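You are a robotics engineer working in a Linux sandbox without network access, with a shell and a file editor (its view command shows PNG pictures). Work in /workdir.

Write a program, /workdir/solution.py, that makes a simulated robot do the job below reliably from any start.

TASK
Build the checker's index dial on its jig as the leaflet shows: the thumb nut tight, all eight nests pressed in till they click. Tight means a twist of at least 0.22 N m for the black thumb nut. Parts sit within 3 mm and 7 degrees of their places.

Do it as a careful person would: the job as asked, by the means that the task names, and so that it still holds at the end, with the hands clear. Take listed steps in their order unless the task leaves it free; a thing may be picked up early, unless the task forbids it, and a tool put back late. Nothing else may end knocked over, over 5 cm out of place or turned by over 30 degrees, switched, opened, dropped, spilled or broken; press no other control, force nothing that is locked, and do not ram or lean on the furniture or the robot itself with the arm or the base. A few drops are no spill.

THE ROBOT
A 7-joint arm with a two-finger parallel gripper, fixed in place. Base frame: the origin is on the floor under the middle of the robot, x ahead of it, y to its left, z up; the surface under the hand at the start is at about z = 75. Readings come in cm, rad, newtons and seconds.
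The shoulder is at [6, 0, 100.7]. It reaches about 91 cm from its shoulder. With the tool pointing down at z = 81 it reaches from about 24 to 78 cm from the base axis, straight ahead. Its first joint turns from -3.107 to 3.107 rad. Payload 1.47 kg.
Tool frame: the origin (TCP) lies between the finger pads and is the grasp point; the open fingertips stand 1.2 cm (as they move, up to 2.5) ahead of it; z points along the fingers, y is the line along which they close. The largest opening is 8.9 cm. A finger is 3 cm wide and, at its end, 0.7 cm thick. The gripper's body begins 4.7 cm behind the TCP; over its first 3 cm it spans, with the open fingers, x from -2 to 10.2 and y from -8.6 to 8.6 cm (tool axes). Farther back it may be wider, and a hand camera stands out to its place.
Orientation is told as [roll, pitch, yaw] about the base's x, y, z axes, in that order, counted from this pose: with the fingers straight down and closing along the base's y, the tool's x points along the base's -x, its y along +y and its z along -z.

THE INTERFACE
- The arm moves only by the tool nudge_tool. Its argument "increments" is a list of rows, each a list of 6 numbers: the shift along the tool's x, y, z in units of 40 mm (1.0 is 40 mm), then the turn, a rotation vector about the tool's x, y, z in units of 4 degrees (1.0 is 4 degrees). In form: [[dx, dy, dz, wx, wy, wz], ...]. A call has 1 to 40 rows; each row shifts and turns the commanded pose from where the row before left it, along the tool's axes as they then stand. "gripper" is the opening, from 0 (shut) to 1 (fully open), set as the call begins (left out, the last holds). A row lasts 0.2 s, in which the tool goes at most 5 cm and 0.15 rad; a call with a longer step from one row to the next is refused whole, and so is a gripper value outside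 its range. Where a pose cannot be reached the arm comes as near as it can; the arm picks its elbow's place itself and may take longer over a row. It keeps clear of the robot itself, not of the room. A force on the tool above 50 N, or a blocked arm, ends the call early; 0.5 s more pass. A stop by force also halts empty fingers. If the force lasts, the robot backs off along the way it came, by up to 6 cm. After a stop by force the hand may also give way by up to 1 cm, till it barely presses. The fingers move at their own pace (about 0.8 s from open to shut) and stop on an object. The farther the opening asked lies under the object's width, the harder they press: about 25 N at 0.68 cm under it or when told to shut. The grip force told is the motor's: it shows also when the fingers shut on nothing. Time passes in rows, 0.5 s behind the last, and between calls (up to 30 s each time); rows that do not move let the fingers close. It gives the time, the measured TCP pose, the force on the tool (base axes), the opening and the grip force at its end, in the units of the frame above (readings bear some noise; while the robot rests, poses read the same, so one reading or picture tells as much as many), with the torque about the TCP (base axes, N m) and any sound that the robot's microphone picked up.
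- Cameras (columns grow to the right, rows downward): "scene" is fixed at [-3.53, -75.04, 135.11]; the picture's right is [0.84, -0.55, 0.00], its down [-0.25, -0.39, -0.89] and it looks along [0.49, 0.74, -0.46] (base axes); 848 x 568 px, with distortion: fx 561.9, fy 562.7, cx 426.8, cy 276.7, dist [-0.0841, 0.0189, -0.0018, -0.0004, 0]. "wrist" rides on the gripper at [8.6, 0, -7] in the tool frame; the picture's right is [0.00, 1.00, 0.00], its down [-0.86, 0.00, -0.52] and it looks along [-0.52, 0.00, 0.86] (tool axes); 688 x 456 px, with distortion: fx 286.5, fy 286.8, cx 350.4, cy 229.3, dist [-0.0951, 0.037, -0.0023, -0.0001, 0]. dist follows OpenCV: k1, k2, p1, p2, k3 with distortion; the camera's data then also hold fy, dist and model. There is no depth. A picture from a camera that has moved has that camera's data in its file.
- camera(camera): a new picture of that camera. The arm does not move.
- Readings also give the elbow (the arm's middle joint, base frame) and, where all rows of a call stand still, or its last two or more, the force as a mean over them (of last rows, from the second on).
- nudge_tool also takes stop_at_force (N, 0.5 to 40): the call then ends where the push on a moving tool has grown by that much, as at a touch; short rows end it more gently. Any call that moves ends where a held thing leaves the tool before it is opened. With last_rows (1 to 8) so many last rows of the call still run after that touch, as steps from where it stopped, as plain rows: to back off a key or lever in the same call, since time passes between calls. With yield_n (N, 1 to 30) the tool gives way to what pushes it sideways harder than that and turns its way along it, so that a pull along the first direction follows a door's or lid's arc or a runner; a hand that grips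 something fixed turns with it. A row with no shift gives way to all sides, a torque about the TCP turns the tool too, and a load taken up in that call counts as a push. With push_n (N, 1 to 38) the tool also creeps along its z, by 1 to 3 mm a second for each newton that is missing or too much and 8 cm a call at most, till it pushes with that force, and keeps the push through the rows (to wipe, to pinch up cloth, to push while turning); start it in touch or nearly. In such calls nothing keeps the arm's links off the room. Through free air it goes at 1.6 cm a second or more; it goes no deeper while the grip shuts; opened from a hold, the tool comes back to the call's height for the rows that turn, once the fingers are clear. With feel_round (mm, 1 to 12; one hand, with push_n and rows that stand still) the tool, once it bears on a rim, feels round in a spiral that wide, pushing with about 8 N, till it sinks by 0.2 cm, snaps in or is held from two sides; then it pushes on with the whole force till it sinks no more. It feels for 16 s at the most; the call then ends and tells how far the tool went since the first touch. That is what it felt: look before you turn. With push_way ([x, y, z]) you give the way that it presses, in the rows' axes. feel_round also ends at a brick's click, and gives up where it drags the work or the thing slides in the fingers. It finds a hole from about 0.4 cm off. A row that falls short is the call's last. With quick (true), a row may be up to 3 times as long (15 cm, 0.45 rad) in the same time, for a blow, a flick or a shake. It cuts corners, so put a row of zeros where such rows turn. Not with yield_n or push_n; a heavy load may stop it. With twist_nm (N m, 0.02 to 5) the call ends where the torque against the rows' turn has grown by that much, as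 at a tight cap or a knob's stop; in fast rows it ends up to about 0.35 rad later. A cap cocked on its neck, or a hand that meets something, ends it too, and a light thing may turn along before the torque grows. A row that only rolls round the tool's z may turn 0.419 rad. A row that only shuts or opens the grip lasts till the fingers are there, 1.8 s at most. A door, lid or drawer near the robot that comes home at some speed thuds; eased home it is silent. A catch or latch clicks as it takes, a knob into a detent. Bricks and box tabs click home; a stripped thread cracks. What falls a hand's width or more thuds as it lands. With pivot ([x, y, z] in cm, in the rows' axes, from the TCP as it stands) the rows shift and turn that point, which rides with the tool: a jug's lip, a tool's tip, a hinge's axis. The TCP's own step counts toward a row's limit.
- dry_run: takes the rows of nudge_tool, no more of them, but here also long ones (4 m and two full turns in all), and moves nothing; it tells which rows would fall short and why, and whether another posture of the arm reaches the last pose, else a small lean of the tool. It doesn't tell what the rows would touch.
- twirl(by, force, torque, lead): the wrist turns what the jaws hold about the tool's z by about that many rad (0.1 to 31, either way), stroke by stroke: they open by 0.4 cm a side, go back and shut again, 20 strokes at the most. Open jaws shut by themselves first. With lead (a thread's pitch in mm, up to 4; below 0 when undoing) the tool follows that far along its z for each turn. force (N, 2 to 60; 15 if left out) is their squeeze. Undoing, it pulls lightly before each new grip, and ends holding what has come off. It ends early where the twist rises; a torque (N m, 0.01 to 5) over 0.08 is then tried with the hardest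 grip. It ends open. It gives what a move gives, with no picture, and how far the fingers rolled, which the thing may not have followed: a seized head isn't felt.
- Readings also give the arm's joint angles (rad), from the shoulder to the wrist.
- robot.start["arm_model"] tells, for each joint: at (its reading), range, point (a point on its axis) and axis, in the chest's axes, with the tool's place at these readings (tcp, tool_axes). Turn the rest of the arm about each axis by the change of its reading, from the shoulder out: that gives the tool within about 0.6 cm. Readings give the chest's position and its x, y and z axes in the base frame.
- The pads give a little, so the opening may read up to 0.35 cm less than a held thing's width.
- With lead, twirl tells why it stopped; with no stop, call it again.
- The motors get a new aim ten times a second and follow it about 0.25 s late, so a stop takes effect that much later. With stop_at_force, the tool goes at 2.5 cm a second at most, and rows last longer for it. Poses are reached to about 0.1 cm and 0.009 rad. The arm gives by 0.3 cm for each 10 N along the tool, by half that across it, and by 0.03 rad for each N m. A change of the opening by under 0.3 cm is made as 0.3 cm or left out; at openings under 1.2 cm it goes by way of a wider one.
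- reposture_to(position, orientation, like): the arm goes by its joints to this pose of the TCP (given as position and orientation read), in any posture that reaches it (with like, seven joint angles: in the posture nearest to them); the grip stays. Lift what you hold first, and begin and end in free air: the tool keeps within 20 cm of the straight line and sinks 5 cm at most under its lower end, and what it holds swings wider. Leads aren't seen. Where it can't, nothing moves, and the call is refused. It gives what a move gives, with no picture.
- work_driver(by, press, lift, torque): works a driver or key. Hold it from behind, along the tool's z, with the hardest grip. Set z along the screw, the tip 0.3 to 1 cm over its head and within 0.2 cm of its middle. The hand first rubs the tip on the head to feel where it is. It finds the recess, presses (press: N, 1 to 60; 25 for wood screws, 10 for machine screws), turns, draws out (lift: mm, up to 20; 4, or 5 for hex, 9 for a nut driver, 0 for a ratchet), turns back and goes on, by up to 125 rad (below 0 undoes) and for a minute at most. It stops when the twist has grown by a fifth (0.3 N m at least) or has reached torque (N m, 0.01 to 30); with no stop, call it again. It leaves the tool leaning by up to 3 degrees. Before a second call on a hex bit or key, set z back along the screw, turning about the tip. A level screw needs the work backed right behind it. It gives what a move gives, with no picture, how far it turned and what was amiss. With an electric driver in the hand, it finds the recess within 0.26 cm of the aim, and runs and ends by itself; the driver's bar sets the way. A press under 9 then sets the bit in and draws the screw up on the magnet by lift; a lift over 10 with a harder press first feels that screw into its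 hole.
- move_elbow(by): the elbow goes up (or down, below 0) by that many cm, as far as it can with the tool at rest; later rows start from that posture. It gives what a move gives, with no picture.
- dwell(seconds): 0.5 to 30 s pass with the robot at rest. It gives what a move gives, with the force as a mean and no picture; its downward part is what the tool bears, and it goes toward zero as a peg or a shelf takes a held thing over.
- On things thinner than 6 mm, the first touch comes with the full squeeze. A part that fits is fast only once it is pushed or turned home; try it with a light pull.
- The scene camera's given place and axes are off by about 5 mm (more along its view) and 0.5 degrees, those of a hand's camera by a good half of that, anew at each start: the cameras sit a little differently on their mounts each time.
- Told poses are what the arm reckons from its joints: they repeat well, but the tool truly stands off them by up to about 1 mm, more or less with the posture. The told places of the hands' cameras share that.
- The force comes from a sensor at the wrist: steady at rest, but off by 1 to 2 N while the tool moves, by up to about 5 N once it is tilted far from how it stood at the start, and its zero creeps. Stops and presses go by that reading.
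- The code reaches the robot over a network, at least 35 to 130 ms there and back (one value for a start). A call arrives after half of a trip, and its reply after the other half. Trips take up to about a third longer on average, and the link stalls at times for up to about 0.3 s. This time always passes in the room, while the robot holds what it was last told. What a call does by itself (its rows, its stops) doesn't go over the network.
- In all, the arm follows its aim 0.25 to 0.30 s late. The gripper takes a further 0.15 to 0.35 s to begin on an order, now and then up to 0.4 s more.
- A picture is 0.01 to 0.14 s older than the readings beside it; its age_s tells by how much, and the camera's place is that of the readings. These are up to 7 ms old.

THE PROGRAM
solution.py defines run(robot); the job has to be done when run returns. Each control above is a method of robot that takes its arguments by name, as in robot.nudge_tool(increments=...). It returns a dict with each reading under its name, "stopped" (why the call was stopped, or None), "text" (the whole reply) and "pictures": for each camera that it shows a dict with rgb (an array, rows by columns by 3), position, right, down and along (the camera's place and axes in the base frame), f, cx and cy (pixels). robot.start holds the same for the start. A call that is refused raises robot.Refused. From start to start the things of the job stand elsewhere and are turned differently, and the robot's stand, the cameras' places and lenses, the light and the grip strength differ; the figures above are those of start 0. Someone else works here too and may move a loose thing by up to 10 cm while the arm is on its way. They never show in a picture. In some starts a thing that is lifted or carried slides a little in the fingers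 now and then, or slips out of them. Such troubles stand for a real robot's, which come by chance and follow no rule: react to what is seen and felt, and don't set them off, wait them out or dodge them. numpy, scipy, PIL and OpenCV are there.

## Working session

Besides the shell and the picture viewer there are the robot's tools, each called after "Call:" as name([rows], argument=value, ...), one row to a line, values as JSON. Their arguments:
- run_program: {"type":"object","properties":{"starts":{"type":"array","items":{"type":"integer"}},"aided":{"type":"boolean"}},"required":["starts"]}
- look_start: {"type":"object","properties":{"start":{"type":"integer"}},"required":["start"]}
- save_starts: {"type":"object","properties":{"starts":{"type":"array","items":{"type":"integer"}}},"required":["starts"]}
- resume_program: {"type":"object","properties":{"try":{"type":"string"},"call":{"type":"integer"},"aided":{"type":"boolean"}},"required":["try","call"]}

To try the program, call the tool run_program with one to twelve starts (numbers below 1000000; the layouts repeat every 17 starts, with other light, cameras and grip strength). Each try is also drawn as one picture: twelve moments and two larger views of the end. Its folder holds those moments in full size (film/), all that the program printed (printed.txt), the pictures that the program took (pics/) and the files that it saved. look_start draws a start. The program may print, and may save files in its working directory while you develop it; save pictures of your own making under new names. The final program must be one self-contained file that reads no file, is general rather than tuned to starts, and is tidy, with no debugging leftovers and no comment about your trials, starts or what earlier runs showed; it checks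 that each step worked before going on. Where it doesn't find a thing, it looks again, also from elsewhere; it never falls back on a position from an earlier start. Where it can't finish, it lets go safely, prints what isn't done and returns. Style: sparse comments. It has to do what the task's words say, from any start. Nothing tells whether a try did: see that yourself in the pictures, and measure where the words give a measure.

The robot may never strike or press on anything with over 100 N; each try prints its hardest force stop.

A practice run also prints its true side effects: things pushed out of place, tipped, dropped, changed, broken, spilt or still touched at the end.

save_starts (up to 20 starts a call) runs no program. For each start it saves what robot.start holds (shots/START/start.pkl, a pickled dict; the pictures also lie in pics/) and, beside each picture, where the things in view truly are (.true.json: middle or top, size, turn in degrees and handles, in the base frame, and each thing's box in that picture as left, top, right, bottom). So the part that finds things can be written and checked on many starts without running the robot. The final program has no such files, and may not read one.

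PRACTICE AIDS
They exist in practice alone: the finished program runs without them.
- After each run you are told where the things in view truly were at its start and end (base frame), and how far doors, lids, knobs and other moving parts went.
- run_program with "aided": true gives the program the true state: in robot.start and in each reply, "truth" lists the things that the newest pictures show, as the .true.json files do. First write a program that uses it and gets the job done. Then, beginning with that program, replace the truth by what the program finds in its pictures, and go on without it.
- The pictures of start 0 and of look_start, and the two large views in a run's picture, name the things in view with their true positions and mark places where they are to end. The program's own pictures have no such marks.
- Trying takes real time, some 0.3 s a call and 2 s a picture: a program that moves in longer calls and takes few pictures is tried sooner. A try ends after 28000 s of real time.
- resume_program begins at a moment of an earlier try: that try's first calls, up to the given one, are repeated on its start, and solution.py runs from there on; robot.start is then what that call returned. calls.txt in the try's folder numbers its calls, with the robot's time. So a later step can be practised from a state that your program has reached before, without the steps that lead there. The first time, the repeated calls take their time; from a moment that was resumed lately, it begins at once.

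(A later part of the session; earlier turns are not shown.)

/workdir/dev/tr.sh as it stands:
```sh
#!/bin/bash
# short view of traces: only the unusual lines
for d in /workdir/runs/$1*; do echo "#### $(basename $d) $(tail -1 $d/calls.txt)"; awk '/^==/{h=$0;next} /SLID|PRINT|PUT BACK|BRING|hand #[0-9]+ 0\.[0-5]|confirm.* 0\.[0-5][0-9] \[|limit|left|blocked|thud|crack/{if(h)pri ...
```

```bash
cd /workdir; dev/tr.sh 017 | grep -v "File \|~~\|\^^\|Traceback\|PRINT The index\|Not done\|runpy\|_run(" | cut -c1-150 | head -120
```

```text
#### 017_start17 255 533.4 s nudge_tool
== thumb nut tight t=283.9
PRINT thumb nut tight: the nut does not come tight
  PUT BACK 356.9 None 0.0
== thumb nut tight t=389.0
PRINT thumb nut tight: the part is not in sight
  PUT BACK 389.0 None 8.83
== thumb nut tight t=419.5
PRINT thumb nut tight: the part is not in sight
  PUT BACK 419.5 None 8.83
== thumb nut tight t=446.0
PRINT thumb nut tight: the part is not in sight
  PUT BACK 446.0 None 8.83
== thumb nut tight t=468.2
PRINT thumb nut tight: the part is not in sight
  PUT BACK 468.2 None 8.83
== thumb nut tight t=490.6
PRINT thumb nut tight: the part is not in sight
  PUT BACK 490.6 None 8.83
PRINT Stopping: thumb nut tight failed again and again
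  PUT BACK 523.6 None 8.83
#### 017_start18 376 874.1 s camera
== clamp ring on the dial t=257.7
   hand #36 0.88 SLID [0.01 0.04 0.27] [ 0.  -0.2 -0. ] err [-0.04 -0.09 -0.01] tilt 0
== gate on the post t=843.2
#### 017_start24 100 195.8 s nudge_tool
== hub on the key t=121.3
PRINT hub on the key: the fingers met something
  PUT BACK 128.9 None 6.89
== hub on the key t=158.1
PRINT hub on the key: the part could not be lifted
  PUT BACK 189.1 [-31.05   6.25   4.66] 5.61
PRINT Stopping: the hand was held up on its way
  PUT BACK 192.7 [-30.76   6.47   8.81] 5.61
    self.mount(step)
    r = f(self, *a, **k)
    place = self.take(thing, self.place_of(step))
--
    job.run()
    self.put_back()
    r = f(self, *a, **k)
--
#### 017_start25 378 842.4 s camera
== gate on the post t=816.1
#### 017_start26 382 842.4 s camera
== gate on the post t=809.5
#### 017_start27 400 911.6 s nudge_tool
== hub on the key t=105.9
PRINT hub on the key: the part is not in sight
  PUT BACK 105.9 None 6.57
== dowel 1 in the hub t=188.6
   fit confirm #29 dowel 0.46 [ 0.18 -0.   -0.19] [0. 0. 0.]
PRINT dowel 1 in the hub: the part is not seen at its place
  PUT BACK 217.5 None 1.95
== dowel 1 in the hub t=241.2
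PRINT dowel 1 in the hub: the part is not in sight
  PUT BACK 241.2 None 8.87
== dowel 1 in the hub t=278.7
   hand #43 0.90 SLID [ 0.23 -0.14 -0.14] [2.6 4.8 0. ] err [-0.08 -0.    0.09] tilt 0
   hand #44 0.94 SLID [-0.22  0.01 -0.57] [-1.7 -4.5  0. ] err [-0.15 -0.    0.2 ] tilt 3
   hand #45 0.86 SLID [-0.07 -0.02 -0.7 ] [-0.6 -1.3 -0. ] err [-0.22 -0.04  0.24] tilt 2
PRINT dowel 1 in the hub: the part does not go in
  PUT BACK 386.6 [-2.31  0.47 12.63] 0.81
   hand #46 0.79 SLID [ 0.   -0.03 -0.57] [ 0.   0.3 -0. ] err [-0.22  0.06  0.36] tilt 5
== dowel 1 in the hub t=430.6
   hand #57 0.87 SLID [ 0.3  -0.22 -0.2 ] [2.8 6.3 0. ] err [-0.18  0.03  0.1 ] tilt 0
   hand #58 0.67 SLID [ 0.16  0.3  -0.3 ] [-5.9  3.4 -0. ] err [-0.44 -0.2  -0.15] tilt 4
   hand #59 0.63 SLID [-0.63  0.01 -0.22] [  0.1 -13.6  -0. ] err [-0.25  0.13  0.16] tilt 4
PRINT dowel 1 in the hub: the part does not go in
  PUT BACK 568.2 [-2.    1.02 13.02] 0.81
   hand #60 0.82 SLID [ 0.23 -0.07 -0.65] [3.2 5.1 0. ] err [-0.26  0.05  0.35] tilt 9
== dowel 1 in the hub t=608.6
   hand #71 0.97 SLID [-0.17 -0.01 -0.51] [-0.  -3.5 -0. ] err [-0.11 -0.02  0.15] tilt 1
   hand #72 0.74 SLID [-0.12  0.01 -0.48] [-0.3 -2.5  0. ] err [-0.16 -0.06  0.17] tilt 5
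PRINT dowel 1 in the hub: the part does not go in
  PUT BACK 706.8 [-1.62  0.96 12.96] 0.81
   hand #73 1.00 SLID [ 0.09 -0.05 -0.49] [0.5 2.1 0. ] err [-0.14  0.    0.28] tilt 5
== dowel 1 in the hub t=744.9
   hand #82 0.79 SLID [-0.09 -0.05 -0.39] [ 1.2 -2.  -0. ] err [-0.31  0.02  0.39] tilt 0
   hand #83 0.79 SLID [ 0.43 -0.28 -0.47] [3.2 9.2 0. ] err [-0.41  0.13  0.32] tilt 13
   hand #84 0.65 SLID [0.04 0.27 0.26] [ 0.   0.8 -0. ] err [-0.79 -0.42 -0.52] tilt 16
PRINT dowel 1 in the hub: the part does not go in
  PUT BACK 857.5 [-1.98  0.03 12.53] 0.81
   hand #85 0.65 SLID [-0.83 -0.15 -0.46] [  5.5 -17.8  -0. ] err [-0.44 -0.18  0.06] tilt 13
   ! 867.4 None stopped in row 6: the force on the tool passed its limit at    gap 0.81
PRINT Stopping: dowel 1 in the hub failed again and again
  PUT BACK 898.2 None 8.87
#### 017_start28 396 936.7 s camera
== thrust ring on the spindle t=47.7
   hand #17 0.91 SLID [-0.18  0.01  0.16] [ 0.1 -0.8 -0. ] err [ 0.1  -0.12 -0.09] tilt 0
== dowel 1 in the hub t=167.0
   fit confirm #26 dowel 0.56 [-0.   -0.01  0.01] [0. 0. 0.]
== thumb nut tight t=310.3
   hand #41 0.84 SLID [-0.17  0.04  0.12] [-0.1 -0.  -0. ] err [ 0.15 -0.11 -0.12] tilt 0
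== gate on the post t=879.9
  BRING CLOSER
PRINT gate on the post: there is no room for the hand
  PUT BACK 879.9 None 8.88
== gate on the post t=898.3
#### 017_start29 425 953.7 s camera
== hub on the key t=115.7
PRINT hub on the key: the fingers did not close on the part
  PUT BACK 126.4 None 4.81
== clamp ring on the dial t=291.6
   ! 304.9 None stopped in row 3: the held thing left the tool; the commande   gap 3.64
PRINT clamp ring on the dial: the part could not be lifted
  PUT BACK 304.9 [-39.59 -13.02   7.  ] 3.64
== gate on the post t=920.0
#### 017_start30 375 864.3 s camera
== thumb nut tight t=295.5
   hand #41 0.84 SLID [-0.22 -0.    0.13] [ 0.1 -0.5 -0. ] err [ 0.16  0.11 -0.1 ] tilt 0
== gate on the post t=832.6
#### 017_start31 33 46.9 s nudge_tool
   ! 46.1 None stopped in row 3: the arm was blocked; the commanded pose is   gap 8.9
PRINT Stopping: the hand was held up on its way
  PUT BACK 46.1 None 8.9
#### 017_start32 404 920.0 s camera
== clamp ring on the dial t=254.0
  BRING CLOSER
== thumb nut tight t=313.0
```

```bash
cd /workdir; awk '/^== thumb/{p++} p==1' runs/017_start17/trace.txt | cut -c1-170; echo; awk '/^== hub/{p++} p' runs/017_start24/trace.txt | cut -c1-170; echo; cat runs/017_start31/trace.txt | cut -c1-170; tail -12 runs/017_start31/calls.txt; grep -h "hand #.*" runs/017_start{18,25,26,28,29,30,32,33}/trace.txt | wc -l; for s in 18 25 26 28 29 30 32 33; do awk '/^== thumb/{p=1} /^== nest/{p=0} p' runs/017_start$s/trace.txt | grep "hand\|!" | cut -c1-120; done
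```

```text
== thumb nut tight t=283.9
  pick [-39.43  10.6    0.  ] turn [223.   0.]
   fit sight #37 thumb nut 0.94 [0.05 0.02 0.  ] [0. 0. 0.]
   fit sight #37 thumb nut 0.94 [ 0.03 -0.06  0.  ] [0. 0. 0.]
   fit pick #38 thumb nut 0.99 [-0.07 -0.    0.  ] [0. 0. 0.]
  held [-0.05  0.    2.85] 4.2
   hand #39 0.87 kept [-0.05  0.03  0.  ] [0. 0. 0.] err [ 0.12 -0.   -0.06] tilt 0
   ! 342.1 None the grip shut on nothing  7.33 gap 0.0
   ! 344.2 None the jaws are shut, and hold nothing  0.0 gap 0.0
   ! 346.3 None the jaws are shut, and hold nothing  0.0 gap 0.0
   ! 348.4 None the jaws are shut, and hold nothing  0.0 gap 0.0
   ! 350.5 None the jaws are shut, and hold nothing  0.0 gap 0.0
   ! 352.6 None the jaws are shut, and hold nothing  0.0 gap 0.0
   ! 354.7 None the jaws are shut, and hold nothing  0.0 gap 0.0
   ! 356.9 None the jaws are shut, and hold nothing  0.0 gap 0.0
PRINT thumb nut tight: the nut does not come tight
  PUT BACK 356.9 None 0.0
survey 45 [('gate', 60.8, -31.9), ('dowel', 45.6, -18.9), ('nest', 32.0, -31.6), ('nest', 26.9, -21.1), ('nest', 27.0, -15.9), ('nest', 26.8, -26.3), ('nest', 32.2, -21.2

== hub on the key t=121.3
  pick [-31.26   6.17   0.  ] turn [189.   0.]
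   fit sight #18 hub 0.76 [-0.08  0.02  0.  ] [ 0.   0.  -0.5]
   fit sight #18 hub 0.76 [-0.08  0.02  0.  ] [ 0.   0.  -0.5]
PRINT hub on the key: the fingers met something
  PUT BACK 128.9 None 6.89
survey 24 [('dial', 41.6, 28.6), ('hub', 56.0, 40.2), ('gate', 52.8, -30.7), ('dowel', 56.6, -18.9), ('dowel', 56.5, -16.7), ('dowel', 56.8, -21.1), ('nest', 43.3, -14.2)
== hub on the key t=158.1
  pick [-31.28   6.07   0.  ] turn [189.   0.]
   fit sight #24 hub 0.76 [ 0.04 -0.01  0.  ] [ 0.   0.  -0.1]
   fit sight #24 hub 0.76 [-0.06  0.01  0.  ] [0. 0. 0.]
   fit pick #25 hub 0.86 [-0.05  0.09  0.  ] [0.  0.  0.6]
PRINT hub on the key: the part could not be lifted
  PUT BACK 189.1 [-31.05   6.25   4.66] 5.61
PRINT Stopping: the hand was held up on its way
  PUT BACK 192.7 [-30.76   6.47   8.81] 5.61

jig [44.85  4.  ] -90.0 [-0.02 -0.17 -0.14  0.05  0.   -0.04] [array([-12. ,  12.2]), array([28.2, 13.4])]
   ! 46.1 None stopped in row 3: the arm was blocked; the commanded pose is   gap 8.9
PRINT Stopping: the hand was held up on its way
  PUT BACK 46.1 None 8.9
PRINT Not done: thrust ring on the spindle; hub on the key; dowel 1 in the hub; dowel 2 in the hub; dial on the dowels; clamp ring on the dial; thumb nut tight; nest 1 cl
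22 29.7 s camera
23 31.5 s nudge_tool
24 34.5 s nudge_tool
25 34.6 s camera
26 38.3 s nudge_tool
27 39.6 s move_elbow
28 41.0 s nudge_tool
29 41.1 s camera
30 42.5 s nudge_tool
31 44.5 s nudge_tool
32 46.1 s nudge_tool
33 46.9 s nudge_tool
130
   hand #40 0.77 kept [0.01 0.01 0.  ] [-0.   0.8  0. ] err [-0.04 -0.07  0.05] tilt 0
   ! 456.1 None the twist at the wrist rose to the torque asked for  8.674 gap 6.05
   ! 469.0 None the twist at the wrist rose to the torque asked for  0.017 gap 6.05
   hand #40 0.79 kept [-0.02  0.08  0.  ] [-0.   0.1  0. ] err [ 0.06 -0.05 -0.01] tilt 0
   ! 457.1 None the twist at the wrist rose to the torque asked for  8.622 gap 6.15
   ! 470.3 None the twist at the wrist rose to the torque asked for  0.0 gap 6.04
   hand #39 0.86 kept [-0.01 -0.01  0.  ] [-0.  -0.1  0. ] err [ 0.03 -0.03 -0.05] tilt 0
   ! 446.3 None the twist at the wrist rose to the torque asked for  8.186 gap 6.24
   ! 459.1 None the twist at the wrist rose to the torque asked for  0.017 gap 6.05
   hand #41 0.84 SLID [-0.17  0.04  0.12] [-0.1 -0.  -0. ] err [ 0.15 -0.11 -0.12] tilt 0
   ! 480.0 None the twist at the wrist rose to the torque asked for  8.412 gap 6.08
   ! 493.2 None the twist at the wrist rose to the torque asked for  0.017 gap 6.08
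   hand #54 0.81 kept [-0.07  0.06  0.08] [-0. -0.  0.] err [ 0.13 -0.   -0.1 ] tilt 0
   ! 542.8 None the twist at the wrist rose to the torque asked for  8.412 gap 6.19
   ! 555.5 None the twist at the wrist rose to the torque asked for  0.017 gap 6.08
   hand #41 0.84 SLID [-0.22 -0.    0.13] [ 0.1 -0.5 -0. ] err [ 0.16  0.11 -0.1 ] tilt 0
   ! 465.7 None the twist at the wrist rose to the torque asked for  8.412 gap 6.19
   ! 478.8 None the twist at the wrist rose to the torque asked for  0.0 gap 6.08
   hand #42 0.82 kept [-0.09  0.04  0.  ] [-0.  0.  0.] err [ 0.06 -0.08 -0.1 ] tilt 0
   hand #45 0.79 kept [-0.08  0.05  0.  ] [-0.   0.4 -0. ] err [-0.   -0.05 -0.01] tilt 0
   ! 503.6 None the twist at the wrist rose to the torque asked for  7.645 gap 6.16
   ! 516.5 None the twist at the wrist rose to the torque asked for  0.0 gap 6.05
   hand #41 0.82 kept [ 0.05 -0.04  0.  ] [-0.  1.  0.] err [-0.08 -0.    0.05] tilt 0
   ! 461.2 None the twist at the wrist rose to the torque asked for  8.412 gap 6.07
   ! 474.0 None the twist at the wrist rose to the torque asked for  0.017 gap 6.07
```

View /workdir/runs/017_start31/film.png

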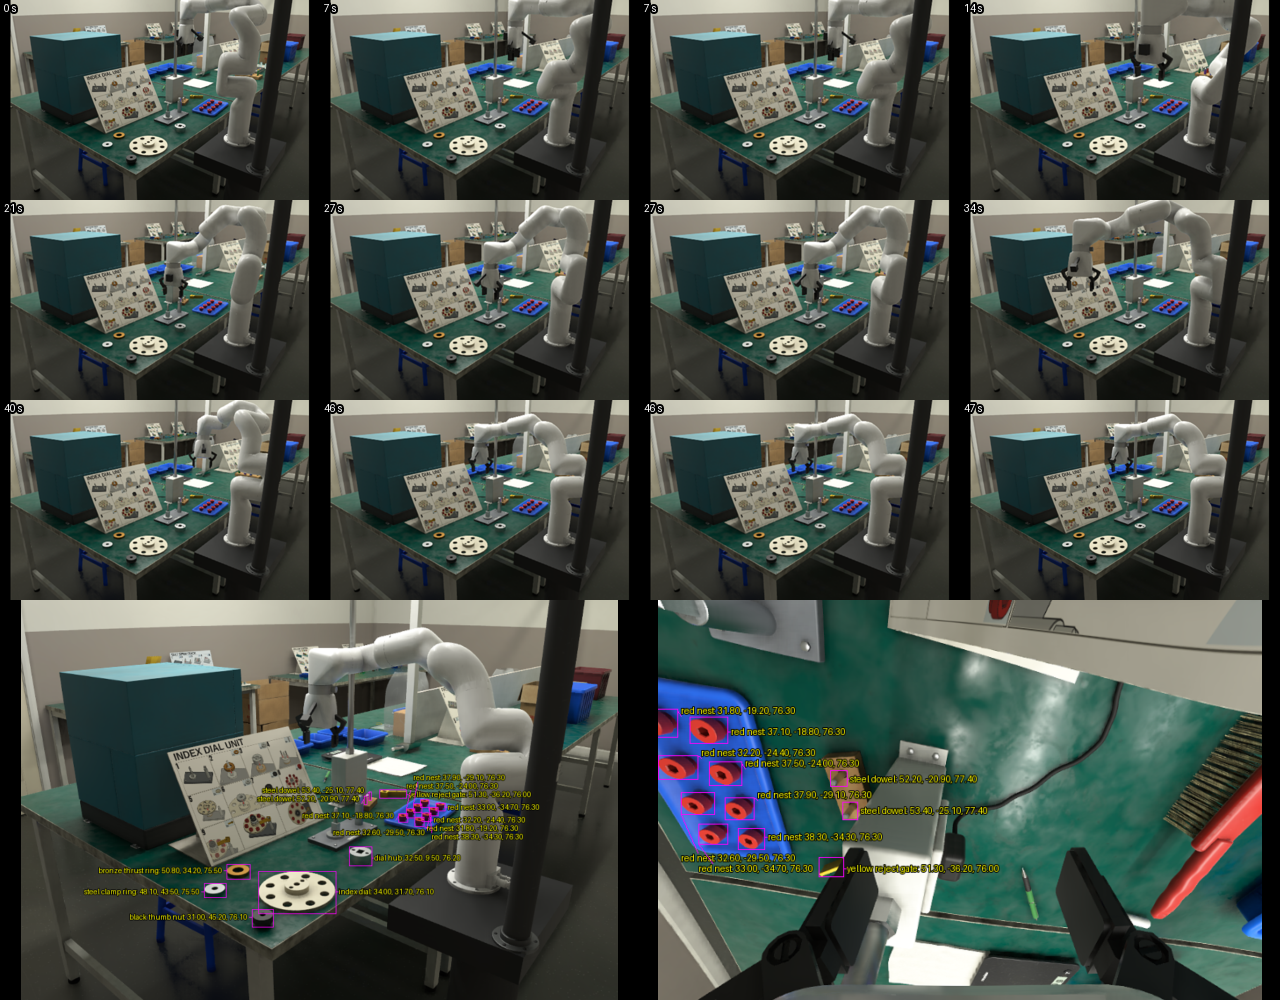

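```bash
cd /workdir && wc -l dev/src/*.py dev/hook.py && cat dev/src/a_geometry.py dev/src/b_things.py
```

```text
  144 dev/src/a_geometry.py
  102 dev/src/b_things.py
  193 dev/src/c_vision.py
   90 dev/src/d_arm.py
  123 dev/src/e_planning.py
  148 dev/src/f_station.py
  297 dev/src/g_job.py
   90 dev/hook.py
 1187 total
"""Builds the index dial on its jig. Lengths are in cm, angles in rad, poses are 4 x 4 in the base frame."""
from collections import deque
from copy import copy
from dataclasses import dataclass, replace
from functools import lru_cache
from itertools import product

import cv2
import numpy as np
from scipy.optimize import least_squares
from scipy.sparse.csgraph import dijkstra
from scipy.spatial.transform import Rotation

BENCH = 75.0
SHOULDER = np.array([6.0, 0.0, 100.7])
FULL_OPENING = 8.9
UP = np.array([0.0, 0.0, 1.0])
FINGERS_DOWN = np.diag([-1.0, 1.0, -1.0])
rad = np.radians
inv = np.linalg.inv
norm = np.linalg.norm


class Trouble(Exception):
    """A step went wrong in a way that a new attempt may mend."""


class GiveUp(Exception):
    """The job cannot be finished."""


# ---------------------------------------------------------------- geometry

def wrap(angle, period=2 * np.pi):
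    return (angle + period / 2) % period - period / 2


def pose(x=0.0, y=0.0, z=0.0, yaw=0.0, pitch=0.0, roll=0.0):
    T = np.eye(4)
    T[:3, :3] = Rotation.from_euler('xyz', [roll, pitch, yaw]).as_matrix()
    T[:3, 3] = x, y, z
    return T


def yaw_of(T):
    return np.arctan2(T[1, 0], T[0, 0])


def tilt_of(T):
    return np.arccos(np.clip(T[2, 2], -1, 1))


def apply(T, points):
    return np.asarray(points, float) @ T[:3, :3].T + T[:3, 3]


def raised(T, height):
    return pose(z=height) @ T


def nudged(T, step, frame):
    """T shifted along the frame's axes and turned about them."""
    change = np.eye(4)
    change[:3, :3], change[:3, 3] = Rotation.from_rotvec(step[3:]).as_matrix(), step[:3]
    return frame @ change @ inv(frame) @ T


def distance(A, B):
    return norm(A[:3, 3] - B[:3, 3])


@dataclass
class Solid:
    """A box whose upright edges may be rounded, down to a cylinder."""
    T: np.ndarray
    half: np.ndarray
    radius: float = 0.0

    def at(self, T):
        return Solid(T @ self.T, self.half, self.radius)

    def grown(self, margin):
        return Solid(self.T, self.half + margin, self.radius + margin)

    def local(self, points):
        return (points - self.T[:3, 3]) @ self.T[:3, :3]

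    def gap(self, points):
        q = np.abs(self.local(points)) - self.half
        side = q[..., :2] + self.radius
        side = norm(np.maximum(side, 0), axis=-1) + np.minimum(side.max(-1), 0) - self.radius
        return np.hypot(np.maximum(side, 0), np.maximum(q[..., 2], 0)) + np.minimum(np.maximum(side, q[..., 2]), 0)

    def hides(self, eye, points):
        start = self.local(eye)
        way = self.local(points) - start + 1e-9
        a, b = (-self.half - start) / way, (self.half - start) / way
        enter, leave = np.minimum(a, b).max(-1), np.maximum(a, b).min(-1)
        return (enter < leave) & (enter < 1) & (leave > 0)

    def skin(self, spacing):
        axes = [np.linspace(-h, h, int(np.ceil(2 * h / spacing)) + 1) for h in self.half]
        grid = np.stack(np.meshgrid(*axes), -1).reshape(-1, 3)
        grid = grid[np.isclose(np.abs(grid), self.half).any(1)]
        core = np.clip(grid[:, :2], self.radius - self.half[:2], self.half[:2] - self.radius)
        rim = grid[:, :2] - core
        grid[:, :2] = core + rim * np.minimum(1, self.radius / (norm(rim, axis=1, keepdims=True) + 1e-9))
        return apply(self.T, grid)


def box(x0, x1, y0, y1, z0, z1, radius=0.0):
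    low, high = np.array([x0, y0, z0], float), np.array([x1, y1, z1], float)
    return Solid(pose(*(low + high) / 2), np.abs(high - low) / 2, radius)


def cylinder(r, z0, z1, x=0.0, y=0.0):
    return box(x - r, x + r, y - r, y + r, z0, z1, r)


# An outline is an array of rows: a point, the level normal that points out of the part, and
# a flag for edges at the foot of a wall, which show only where the wall faces the camera.

def circle(r, z, x=0.0, y=0.0, n=36, hole=False, foot=False):
    a = (np.arange(n) + 0.5) * 2 * np.pi / n
    out = np.c_[np.cos(a), np.sin(a), np.zeros(n)]
    return np.c_[out * r + [x, y, z], -out if hole else out, np.full(n, foot)]


def lines(corners, z, spacing=0.35, foot=False):
    """Edges from corner to corner, with the part on their left."""
    rows = []
    for a, b in zip(np.array(corners[:-1], float), np.array(corners[1:], float)):
        length = norm(b - a)
        way = (b - a) / length
        for t in np.linspace(0.15, length - 0.15, max(2, round(length / spacing))):
            rows.append([*(a + t * way), z, way[1], -way[0], 0, foot])
    return np.array(rows)


def rectangle(x0, x1, y0, y1, z, spacing=0.35, hole=False):
    corners = [(x0, y0), (x1, y0), (x1, y1), (x0, y1), (x0, y0)]
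    return lines(corners[::-1] if hole else corners, z, spacing)


# ---------------------------------------------------------------- the things of the job

BRIGHT, RED, NOT_GREEN = (0.6, 0.2, 0.2), (1.0, 0.0, 0.0), (1.0, -1.0, 0.0)


@dataclass(eq=False)
class Kind:
    name: str
    outline: np.ndarray
    level: float                # height of the face that is searched for
    channel: tuple              # mix of colours in which that face stands out
    solids: tuple = ()
    period: float = 0.0         # turn after which it looks the same; 0 if round
    colour: str = ''
    width: float = 0.0          # across the grip
    band: tuple = (0.0, 0.0)    # heights between which the fingers may hold it
    offsets: tuple = (0.0,)     # how far off the middle of the pads it may be held
    drop: float = 0.0           # height over its seat at which the hand can go no lower


POST, DOWEL_CIRCLE, NEST_CIRCLE = 11.0, 1.9, 6.4
NEST_PLACES = [(NEST_CIRCLE * np.cos(a), NEST_CIRCLE * np.sin(a)) for a in rad(22.5 + 45 * np.arange(8))]
BLADE = pose(yaw=rad(205))

JIG = Kind('jig', np.vstack([rectangle(-5.93, 13.45, -4.95, 4.95, 1.18, 0.6), circle(2.46, 2.0, n=48),
                             circle(1.16, 7.77, POST, n=24), rectangle(POST - 0.5, POST + 0.5, -0.5, 0.5, 10, 0.25),
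                             circle(0.4, 9.5, n=12)]), 1.18, BRIGHT,
           (box(-6, 13.5, -5, 5, 0, 1.5), cylinder(2.5, 0, 2), box(-0.7, 0.7, -1, 1, 0, 5.2), cylinder(0.6, 0, 9.5),
            cylinder(1.2, 0, 7.8, POST), box(POST - 0.7, POST + 0.7, -0.7, 0.7, 0, 10)), 2 * np.pi)
LEAFLET = Kind('leaflet', lines([(-21, 1.5), (-21, 0), (21, 0), (21, 1.5)], 0.3, 0.5), 0.3, RED,
               (box(-21.5, 21.5, 0, 1, 0, 30).at(pose(roll=rad(-27))), box(-21.5, 21.5, 0.2, 19.5, 0, 1),
                box(-21.5, 21.5, 9, 19.5, 0, 18)), 2 * np.pi)
MAST = Kind('mast', np.vstack([lines([(-8, 5.6), (-8, 0), (-6, 0)], 0.2), lines([(-6, 0), (6, 0)], 0.2),
                               lines([(6, 0), (8, 0), (8, 2)], 0.2)]), 0.2, RED,
            (box(-6, 6, -0.1, 6.1, 0, 16.5), box(-8, 8, 0, 6, 0, 0.7), cylinder(1.4, 0, 90, 0, 3)), 2 * np.pi)
BLOCK = Kind('dowel block', rectangle(-4.22, 4.22, -1.99, 1.99, 1.8), 1.8, RED,
             (box(-4.2, 4.2, -2, 2, 0, 1.8),), np.pi, 'warm')

THRUST_RING = Kind('thrust ring', np.vstack([circle(2.69, 1, n=48), circle(1.27, 0.94, n=28, hole=True),
                                             circle(2.68, 0.1, foot=True)]), 1.0, RED,
                   (cylinder(2.7, 0, 1),), 0, 'warm', 5.4, (0.25, 1.0), drop=0.55)
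HUB = Kind('hub', np.vstack([circle(2.8, 2.37, n=48), rectangle(-0.8, 0.8, -1.1, 1.1, 2.4, 0.25, hole=True),
                             *[circle(0.5, 2.4, x, n=12, hole=True) for x in (-DOWEL_CIRCLE, DOWEL_CIRCLE)],
                             circle(2.79, 0.05, foot=True)]), 2.4, BRIGHT,
           (cylinder(2.8, 0, 2.4),), np.pi, 'pale', 5.6, (0.35, 2.4))
DOWEL = Kind('dowel', np.vstack([circle(0.29, 3.79, n=16), circle(0.4, 3.67, n=16, foot=True),
                                 circle(0.4, 0.1, n=40, foot=True)]), 3.8, BRIGHT,
             (cylinder(0.4, 0, 3.8),), 0, '', 0.8, (1.65, 3.8), (0.75, -0.75), drop=1.0)
DIAL = Kind('dial', np.vstack([circle(8.5, 0.78, n=72), *[circle(1.0, 0.78, *p, n=14, hole=True) for p in NEST_PLACES],
                               circle(0.66, 2.16, n=16, hole=True),
                               *[circle(0.46, 2.16, x, n=16, hole=True) for x in (-DOWEL_CIRCLE, DOWEL_CIRCLE)]]),
            0.78, BRIGHT, (cylinder(8.5, 0, 0.8), cylinder(2.7, 0, 2.2)), np.pi, 'pale', 5.4, (1.0, 2.2))
CLAMP_RING = Kind('clamp ring', np.vstack([circle(2.29, 0.97, n=48), circle(0.73, 1, n=24, hole=True),
                                           circle(2.27, 0.03, foot=True)]), 1.0, BRIGHT,
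                  (cylinder(2.3, 0, 1),), 0, 'pale', 4.6, (0.2, 1.0), (0.0, -1.0))
NUT = Kind('thumb nut', np.vstack([circle(2.06, 2.2, n=48), circle(0.59, 2.2, n=16, hole=True),
                                   circle(2.08, 0.82, foot=True)]), 2.2, NOT_GREEN,
           (cylinder(2.1, 0, 2.2),), 0, 'dark', 4.2, (0.5, 2.2))
NEST = Kind('nest', np.vstack([circle(1.3, 2), circle(0.49, 1.96, n=12, hole=True), circle(1.01, 0.28, n=24, foot=True)]),
            2.0, RED, (cylinder(1.3, 0.8, 2), cylinder(0.95, 0, 0.8)), 0, 'red', 2.6, (0.65, 2.0), drop=0.3)
BLADE_CORNERS = apply(BLADE, [(1.7, -0.25, 0), (7.4, -0.25, 0), (7.4, 0.25, 0), (1.7, 0.25, 0)])[:, :2]
GATE = Kind('gate', np.vstack([lines([(-1.3, -1.3), (1.3, -1.3), (1.3, 1.3), (-1.3, 1.3), (-1.3, -0.2)], 2, 0.25),
                               rectangle(-0.85, 0.85, -0.85, 0.85, 2, 0.3, hole=True), lines(BLADE_CORNERS, 2)]),
            2.0, RED, (box(-1.3, 1.3, -1.3, 1.3, 0, 2), box(1, 7.4, -0.25, 0.25, 0, 2).at(BLADE)),
            2 * np.pi, 'warm', 2.6, (0.4, 2.0), (0.0, 1.45, -1.45))


CHECKER = box(-42, 3, 31, 70, 0, 46)
COLUMN = cylinder(7.5, 60, 112, *SHOULDER[:2])


@dataclass(eq=False)
class Thing:
    kind: Kind
    T: np.ndarray

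    def solids(self):
        return [solid.at(self.T) for solid in self.kind.solids]


def fingertip(opening):
    """How far the fingertips stand ahead of the TCP."""
    return np.sqrt(5.5 ** 2 - (opening / 2 - 0.9) ** 2) - 2.96


@lru_cache(maxsize=None)
def hand_solids(opening):
    y, tip = opening / 2, fingertip(opening)
    solids = [box(-2.3, 2.3, -5, 5, -8, -4.7, 1.5), box(-3.4, 3.4, -5.5, 5.5, -13, -8, 2.5)]
    for side in (-1, 1):
        for half, thick, far, near in ((1.5, 0.8, 0, 2), (1.5, 1.3, 2, 4), (1.4, 3.2, 4, 6), (1.2, 4.2, 6, 9)):
            solids.append(box(-half, half, side * y, side * (y + thick), tip - near, tip - far))
    return solids


@lru_cache(maxsize=None)
def hand_points(opening, spacing):
    others = [box(-5.6, -2.5, -1.6, 1.6, -12.8, -8.3), box(7.2, 11, -1.8, 1.8, -9.3, -5.3), box(3, 7.2, -1, 1, -13, -9),
              cylinder(4.0, -20, -13), box(-1.3, 1.3, -5.8, 5.8, -18, -15.3), cylinder(4.6, -30, -20)]
    return np.vstack([s.skin(spacing if min(s.half) < 0.7 else 2 * spacing) for s in hand_solids(opening) + others])
```

```bash
cd /workdir && cat dev/src/c_vision.py
```

```text
# ---------------------------------------------------------------- vision

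class View:
    """A picture of the wrist camera, with the hand's pose when it was taken."""

    def __init__(self, picture, tool, opening):
        self.rgb = cv2.GaussianBlur(picture['rgb'].astype(np.float32), (0, 0), 0.7)
        self.focal = np.array([picture['f'], picture['fy']])
        self.centre = np.array([picture['cx'], picture['cy']])
        self.dist = picture['dist']
        self.told = pose(*picture['position'])
        axes = np.array([picture['right'], picture['down'], picture['along']], float).T
        self.told[:3, :3] = Rotation.from_matrix(axes).as_matrix()
        self.T = self.told
        self.tool = tool
        self.screens = [s.grown(0.06).at(tool) for s in hand_solids(round(opening, 1))]

    def mount(self, error, offset=(0, 0, 0)):
        self.T = pose(*offset) @ nudged(self.told, error, self.told)

    def moved(self, tool):
        """The view that the camera would have from another pose of the hand."""
        other, change = copy(self), tool @ inv(self.tool)
        other.tool, other.T, other.screens = tool, change @ self.T, [s.at(change) for s in self.screens]
        return other

    def project(self, points):
        q = (points - self.T[:3, 3]) @ self.T[:3, :3]
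        x, y = np.moveaxis(q[..., :2] / np.maximum(q[..., 2:], 0.5), -1, 0)
        k1, k2, p1, p2, k3 = self.dist
        r2 = x * x + y * y
        gain = 1 + r2 * (k1 + r2 * (k2 + r2 * k3))
        bent = [x * gain + 2 * p1 * x * y + p2 * (r2 + 2 * x * x), y * gain + p1 * (r2 + 2 * y * y) + 2 * p2 * x * y]
        return np.stack(bent, -1) * self.focal + self.centre

    def sees(self, points, screens=()):
        eye, pixels = self.T[:3, 3], self.project(points)
        shown = ((pixels > 5) & (pixels < np.array(self.rgb.shape[1::-1]) - 6)).all(-1)
        shown &= (points - eye) @ self.T[:3, 2] > 0.5 * norm(points - eye, axis=-1)
        for solid in [*self.screens, *screens]:
            shown[shown] = ~solid.hides(eye, points[shown])
        return shown

    def sample(self, pixels):
        return cv2.remap(self.rgb, pixels.astype(np.float32), None, cv2.INTER_CUBIC)

    def edges(self, outline, T, reach, screens=()):
        """Looks across each visible point of the outline for the strongest edge within reach pixels."""
        points, out = apply(T, outline[:, :3]), outline[:, 3:6] @ T[:3, :3].T
        sight = self.T[:3, 3] - points
        facing = (sight * out).sum(1) > 0.3 * norm(sight, axis=1)
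        shown = np.flatnonzero(self.sees(points, screens) & (facing | (outline[:, 6] == 0)))
        if not len(shown):
            return shown, np.zeros((0, 2)), np.zeros((0, 2)), np.zeros(0, bool)
        points, pixels = points[shown], self.project(points[shown])
        along = self.project(points + 0.01 * np.cross(T[:3, 2], out[shown])) - pixels
        across = along[:, ::-1] * [1, -1] / (norm(along, axis=1, keepdims=True) + 1e-12)
        steps = np.arange(-reach - 1, reach + 1.01, 0.25)
        profile = self.sample(pixels[:, None] + across[:, None] * steps[:, None])
        slope, steps = norm(profile[:, 4:] - profile[:, :-4], axis=2), steps[3:-3]
        before, here, after = slope[:, :-2], slope[:, 1:-1], slope[:, 2:]
        peaks = np.where((here >= before) & (here > after), here, 0)
        best = np.arange(len(shown)), np.argmax(np.sqrt(peaks) * np.exp(-0.5 * (steps / reach) ** 2), axis=1)
        bend = np.minimum(before[best] - 2 * here[best] + after[best], -1e-6)
        shift = steps[best[1]] + 0.25 * np.clip(0.5 * (before[best] - after[best]) / bend, -1, 1)
        floor = np.maximum(4.0, 0.04 * profile.mean((1, 2)))
        return shown, pixels + across * shift[:, None], across, peaks[best] > floor


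def misfit(views, found, outline, T):
    return [((v.project(apply(T, outline[shown, :3])) - at) * across).sum(1)[good]
            for v, (shown, at, across, good) in zip(views, found)]


def fit(views, kind, guess, spread, reaches=(5, 3, 2), screens=(), frame=None, start=np.zeros(6)):
    """Fits the outline to the edges. Gives the pose and the share of its visible points that lie on an edge.

    spread tells how far the pose may be expected to stray from the guess, along and about the frame's axes."""
    frame = pose(*guess[:3, 3]) if frame is None else frame
    spread = np.array(spread, float)
    free = np.eye(6)[:, spread > 0] * spread[spread > 0]
    x = start[spread > 0] / spread[spread > 0]
    for reach in reaches:
        found = [v.edges(kind.outline, nudged(guess, free @ x, frame), reach, screens) for v in views]

        def residuals(x):
            return np.concatenate(misfit(views, found, kind.outline, nudged(guess, free @ x, frame)) + [0.5 * x])
        x = least_squares(residuals, x, loss='cauchy', f_scale=max(0.5, reach / 4), max_nfev=12).x
    T = nudged(guess, free @ x, frame)
    visible = sum(len(f[0]) for f in found)
    close = sum((np.abs(r) < 1).sum() for r in misfit(views, found, kind.outline, T))
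    return T, close / max(visible, 0.3 * len(kind.outline))


def calibrate(views, jig):
    """Finds the camera's mounting error together with the jig's pose, from views of it from several sides."""
    spread = np.array([0.5, 0.5, 0.8, 0.008, 0.008, 0.008, 1, 1, 0.1])
    # The told camera places are tied to the told TCP by a lever and a small constant offset.
    lever = np.vstack([np.c_[v.told[:3, :3], np.eye(3)[:, :2]] for v in views])
    apart = np.concatenate([v.tool[:3, 3] - v.told[:3, 3] for v in views])
    offset = np.r_[np.linalg.lstsq(lever, apart, rcond=None)[0][3:], 0]

    def settle(x):
        for v in views:
            v.mount(x[:6] * spread[:6], offset)
        return pose(*x[6:8], 0) @ jig @ pose(yaw=x[8] * spread[8])
    x = np.zeros(9)
    for reach in (14, 10, 7, 4, 3, 2, 2):
        T = settle(x)
        found = [v.edges(JIG.outline, T, reach) for v in views]
        x = least_squares(lambda x: np.concatenate(misfit(views, found, JIG.outline, settle(x)) + [0.5 * x]),
                          x, loss='cauchy', f_scale=max(0.4, reach / 4), max_nfev=15).x
    T = settle(x)
    shares = [(np.abs(r) < 1).sum() / max(len(f[0]), 1) for r, f in zip(misfit(views, found, JIG.outline, T), found)]
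    return (x[:6] * spread[:6], offset), T, min(shares)


def plane_grid(frame, area, z, cell):
    x, y = np.meshgrid(np.arange(area[0], area[1], cell), np.arange(area[2], area[3], cell))
    return apply(frame, np.stack([x, y, np.full_like(x, z)], -1))


def search(views, kind, frame, area, screens=(), yaws=None, count=4, cell=0.2):
    """Matches the kind's outline all over an area of the frame's plane. Gives the best (score, pose) pairs."""
    grid = plane_grid(frame, area, kind.level, cell)
    slopes, weights = np.zeros(grid.shape[:2] + (2,), np.float32), np.full(grid.shape[:2], 1e-9, np.float32)
    for v in views:
        flat = cv2.GaussianBlur(v.sample(v.project(grid)) @ np.float32(kind.channel), (0, 0), 0.8)
        slope = np.dstack([cv2.Sobel(flat, -1, 1, 0), cv2.Sobel(flat, -1, 0, 1)]) / 8
        weight = v.sees(grid, screens) * (30 / norm(grid - v.T[:3, 3], axis=-1)) ** 4
        slopes += slope / (norm(slope, axis=2, keepdims=True) + 3) * weight[..., None]
        weights += weight
    slopes /= weights[..., None]
    outline = kind.outline[(np.abs(kind.outline[:, 2] - kind.level) < 1) & (kind.outline[:, 6] == 0)]
    half = int(norm(outline[:, :2], axis=1).max() / cell) + 1
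    if yaws is None:
        yaws = np.arange(0, max(kind.period, 1e-3), min(rad(10), 2.5 / half))
    best, best_yaw = np.zeros_like(weights), np.zeros_like(weights)
    for yaw in yaws:
        turn = pose(yaw=yaw)[:2, :2]
        column, row = (np.round(outline[:, :2] @ turn.T / cell).astype(int) + half).T
        kernel = np.zeros((2 * half + 1, 2 * half + 1, 2), np.float32)
        np.add.at(kernel, (row, column), -outline[:, 3:5] @ turn.T / len(outline))
        score = sum(cv2.filter2D(slopes[..., k], -1, kernel[..., k], borderType=cv2.BORDER_CONSTANT) for k in (0, 1))
        best_yaw[score > best] = yaw
        best = np.maximum(best, score)
    hits = []
    for _ in range(count):
        _, score, _, (column, row) = cv2.minMaxLoc(best)
        hits.append((score, pose(*grid[row, column, :2], frame[2, 3], yaw_of(frame) + best_yaw[row, column])))
        cv2.circle(best, (column, row), int(1.8 / cell), 0, -1)
    return hits


def face_colour(views, kind, T, screens=()):
    rim = kind.outline[(np.abs(kind.outline[:, 2] - kind.level) < 0.1) & (kind.outline[:, 6] == 0)]
    points = apply(T, rim[:, :3] - 0.25 * rim[:, 3:6])
    samples = [v.sample(v.project(points)[None])[0][v.sees(points, screens)] for v in views]
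    return np.median(np.vstack(samples + [np.zeros((1, 3))]), axis=0)


def dial_by_its_dowel_holes(views, T):
    """The nest holes repeat every 45 degrees; the dark dowel holes tell those turns apart."""
    turns = [T @ pose(yaw=yaw) for yaw in rad([0, 45, 90, 135])]
    holes = np.array([apply(turn, [(-DOWEL_CIRCLE, 0, 2.1), (DOWEL_CIRCLE, 0, 2.1)]) for turn in turns])
    light = sum(v.sample(v.project(holes)).sum((1, 2)) for v in views if v.sees(holes).all())
    return turns[np.argmin(light)]


def pose_in_hand(view, kind, believed):
    """The held part's pose and the fit's share. It may have slid along the fingers or turned between them."""
    pads = pose(*apply(believed, np.mean(kind.band) * UP)) @ pose(*-view.tool[:3, 3]) @ view.tool
    yaw = 0.01 * bool(kind.period)
    best = fit([view], kind, believed, (0.08, 0.06, 0.005, 0, 0.003, yaw), (6, 4, 3, 2), frame=pads)
    if best[1] > 0.7 and distance(best[0], believed) < 0.2:
        return best
    merit = best[1] - 0.5 * distance(best[0], believed)
    for z, pitch in product((0, -0.4, 0.4, 0.8, 1.2), (0, -0.2, 0.2)):
        T, share = fit([view], kind, believed, (0.02, 0.05, 0.5, 0.005, 0.05, yaw), (7, 4, 3, 2), frame=pads,
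                       start=np.array([0, 0, z, 0, pitch, 0]))
        change = inv(pads) @ T @ inv(believed) @ pads
        doubt = 0.5 * abs(change[0, 3]) + 0.05 * abs(change[2, 3]) + 0.3 * tilt_of(change)
        if share - doubt > merit:
            best, merit = (T, share), share - doubt
    return best


def has_colour(rgb, colour):
    red, green, blue = rgb
    return {'red': red > 1.3 * green, 'warm': red > 1.25 * blue and red > 0.9 * green, 'pale': red < 1.4 * blue,
            'dark': red < 1.4 * blue}[colour]
```

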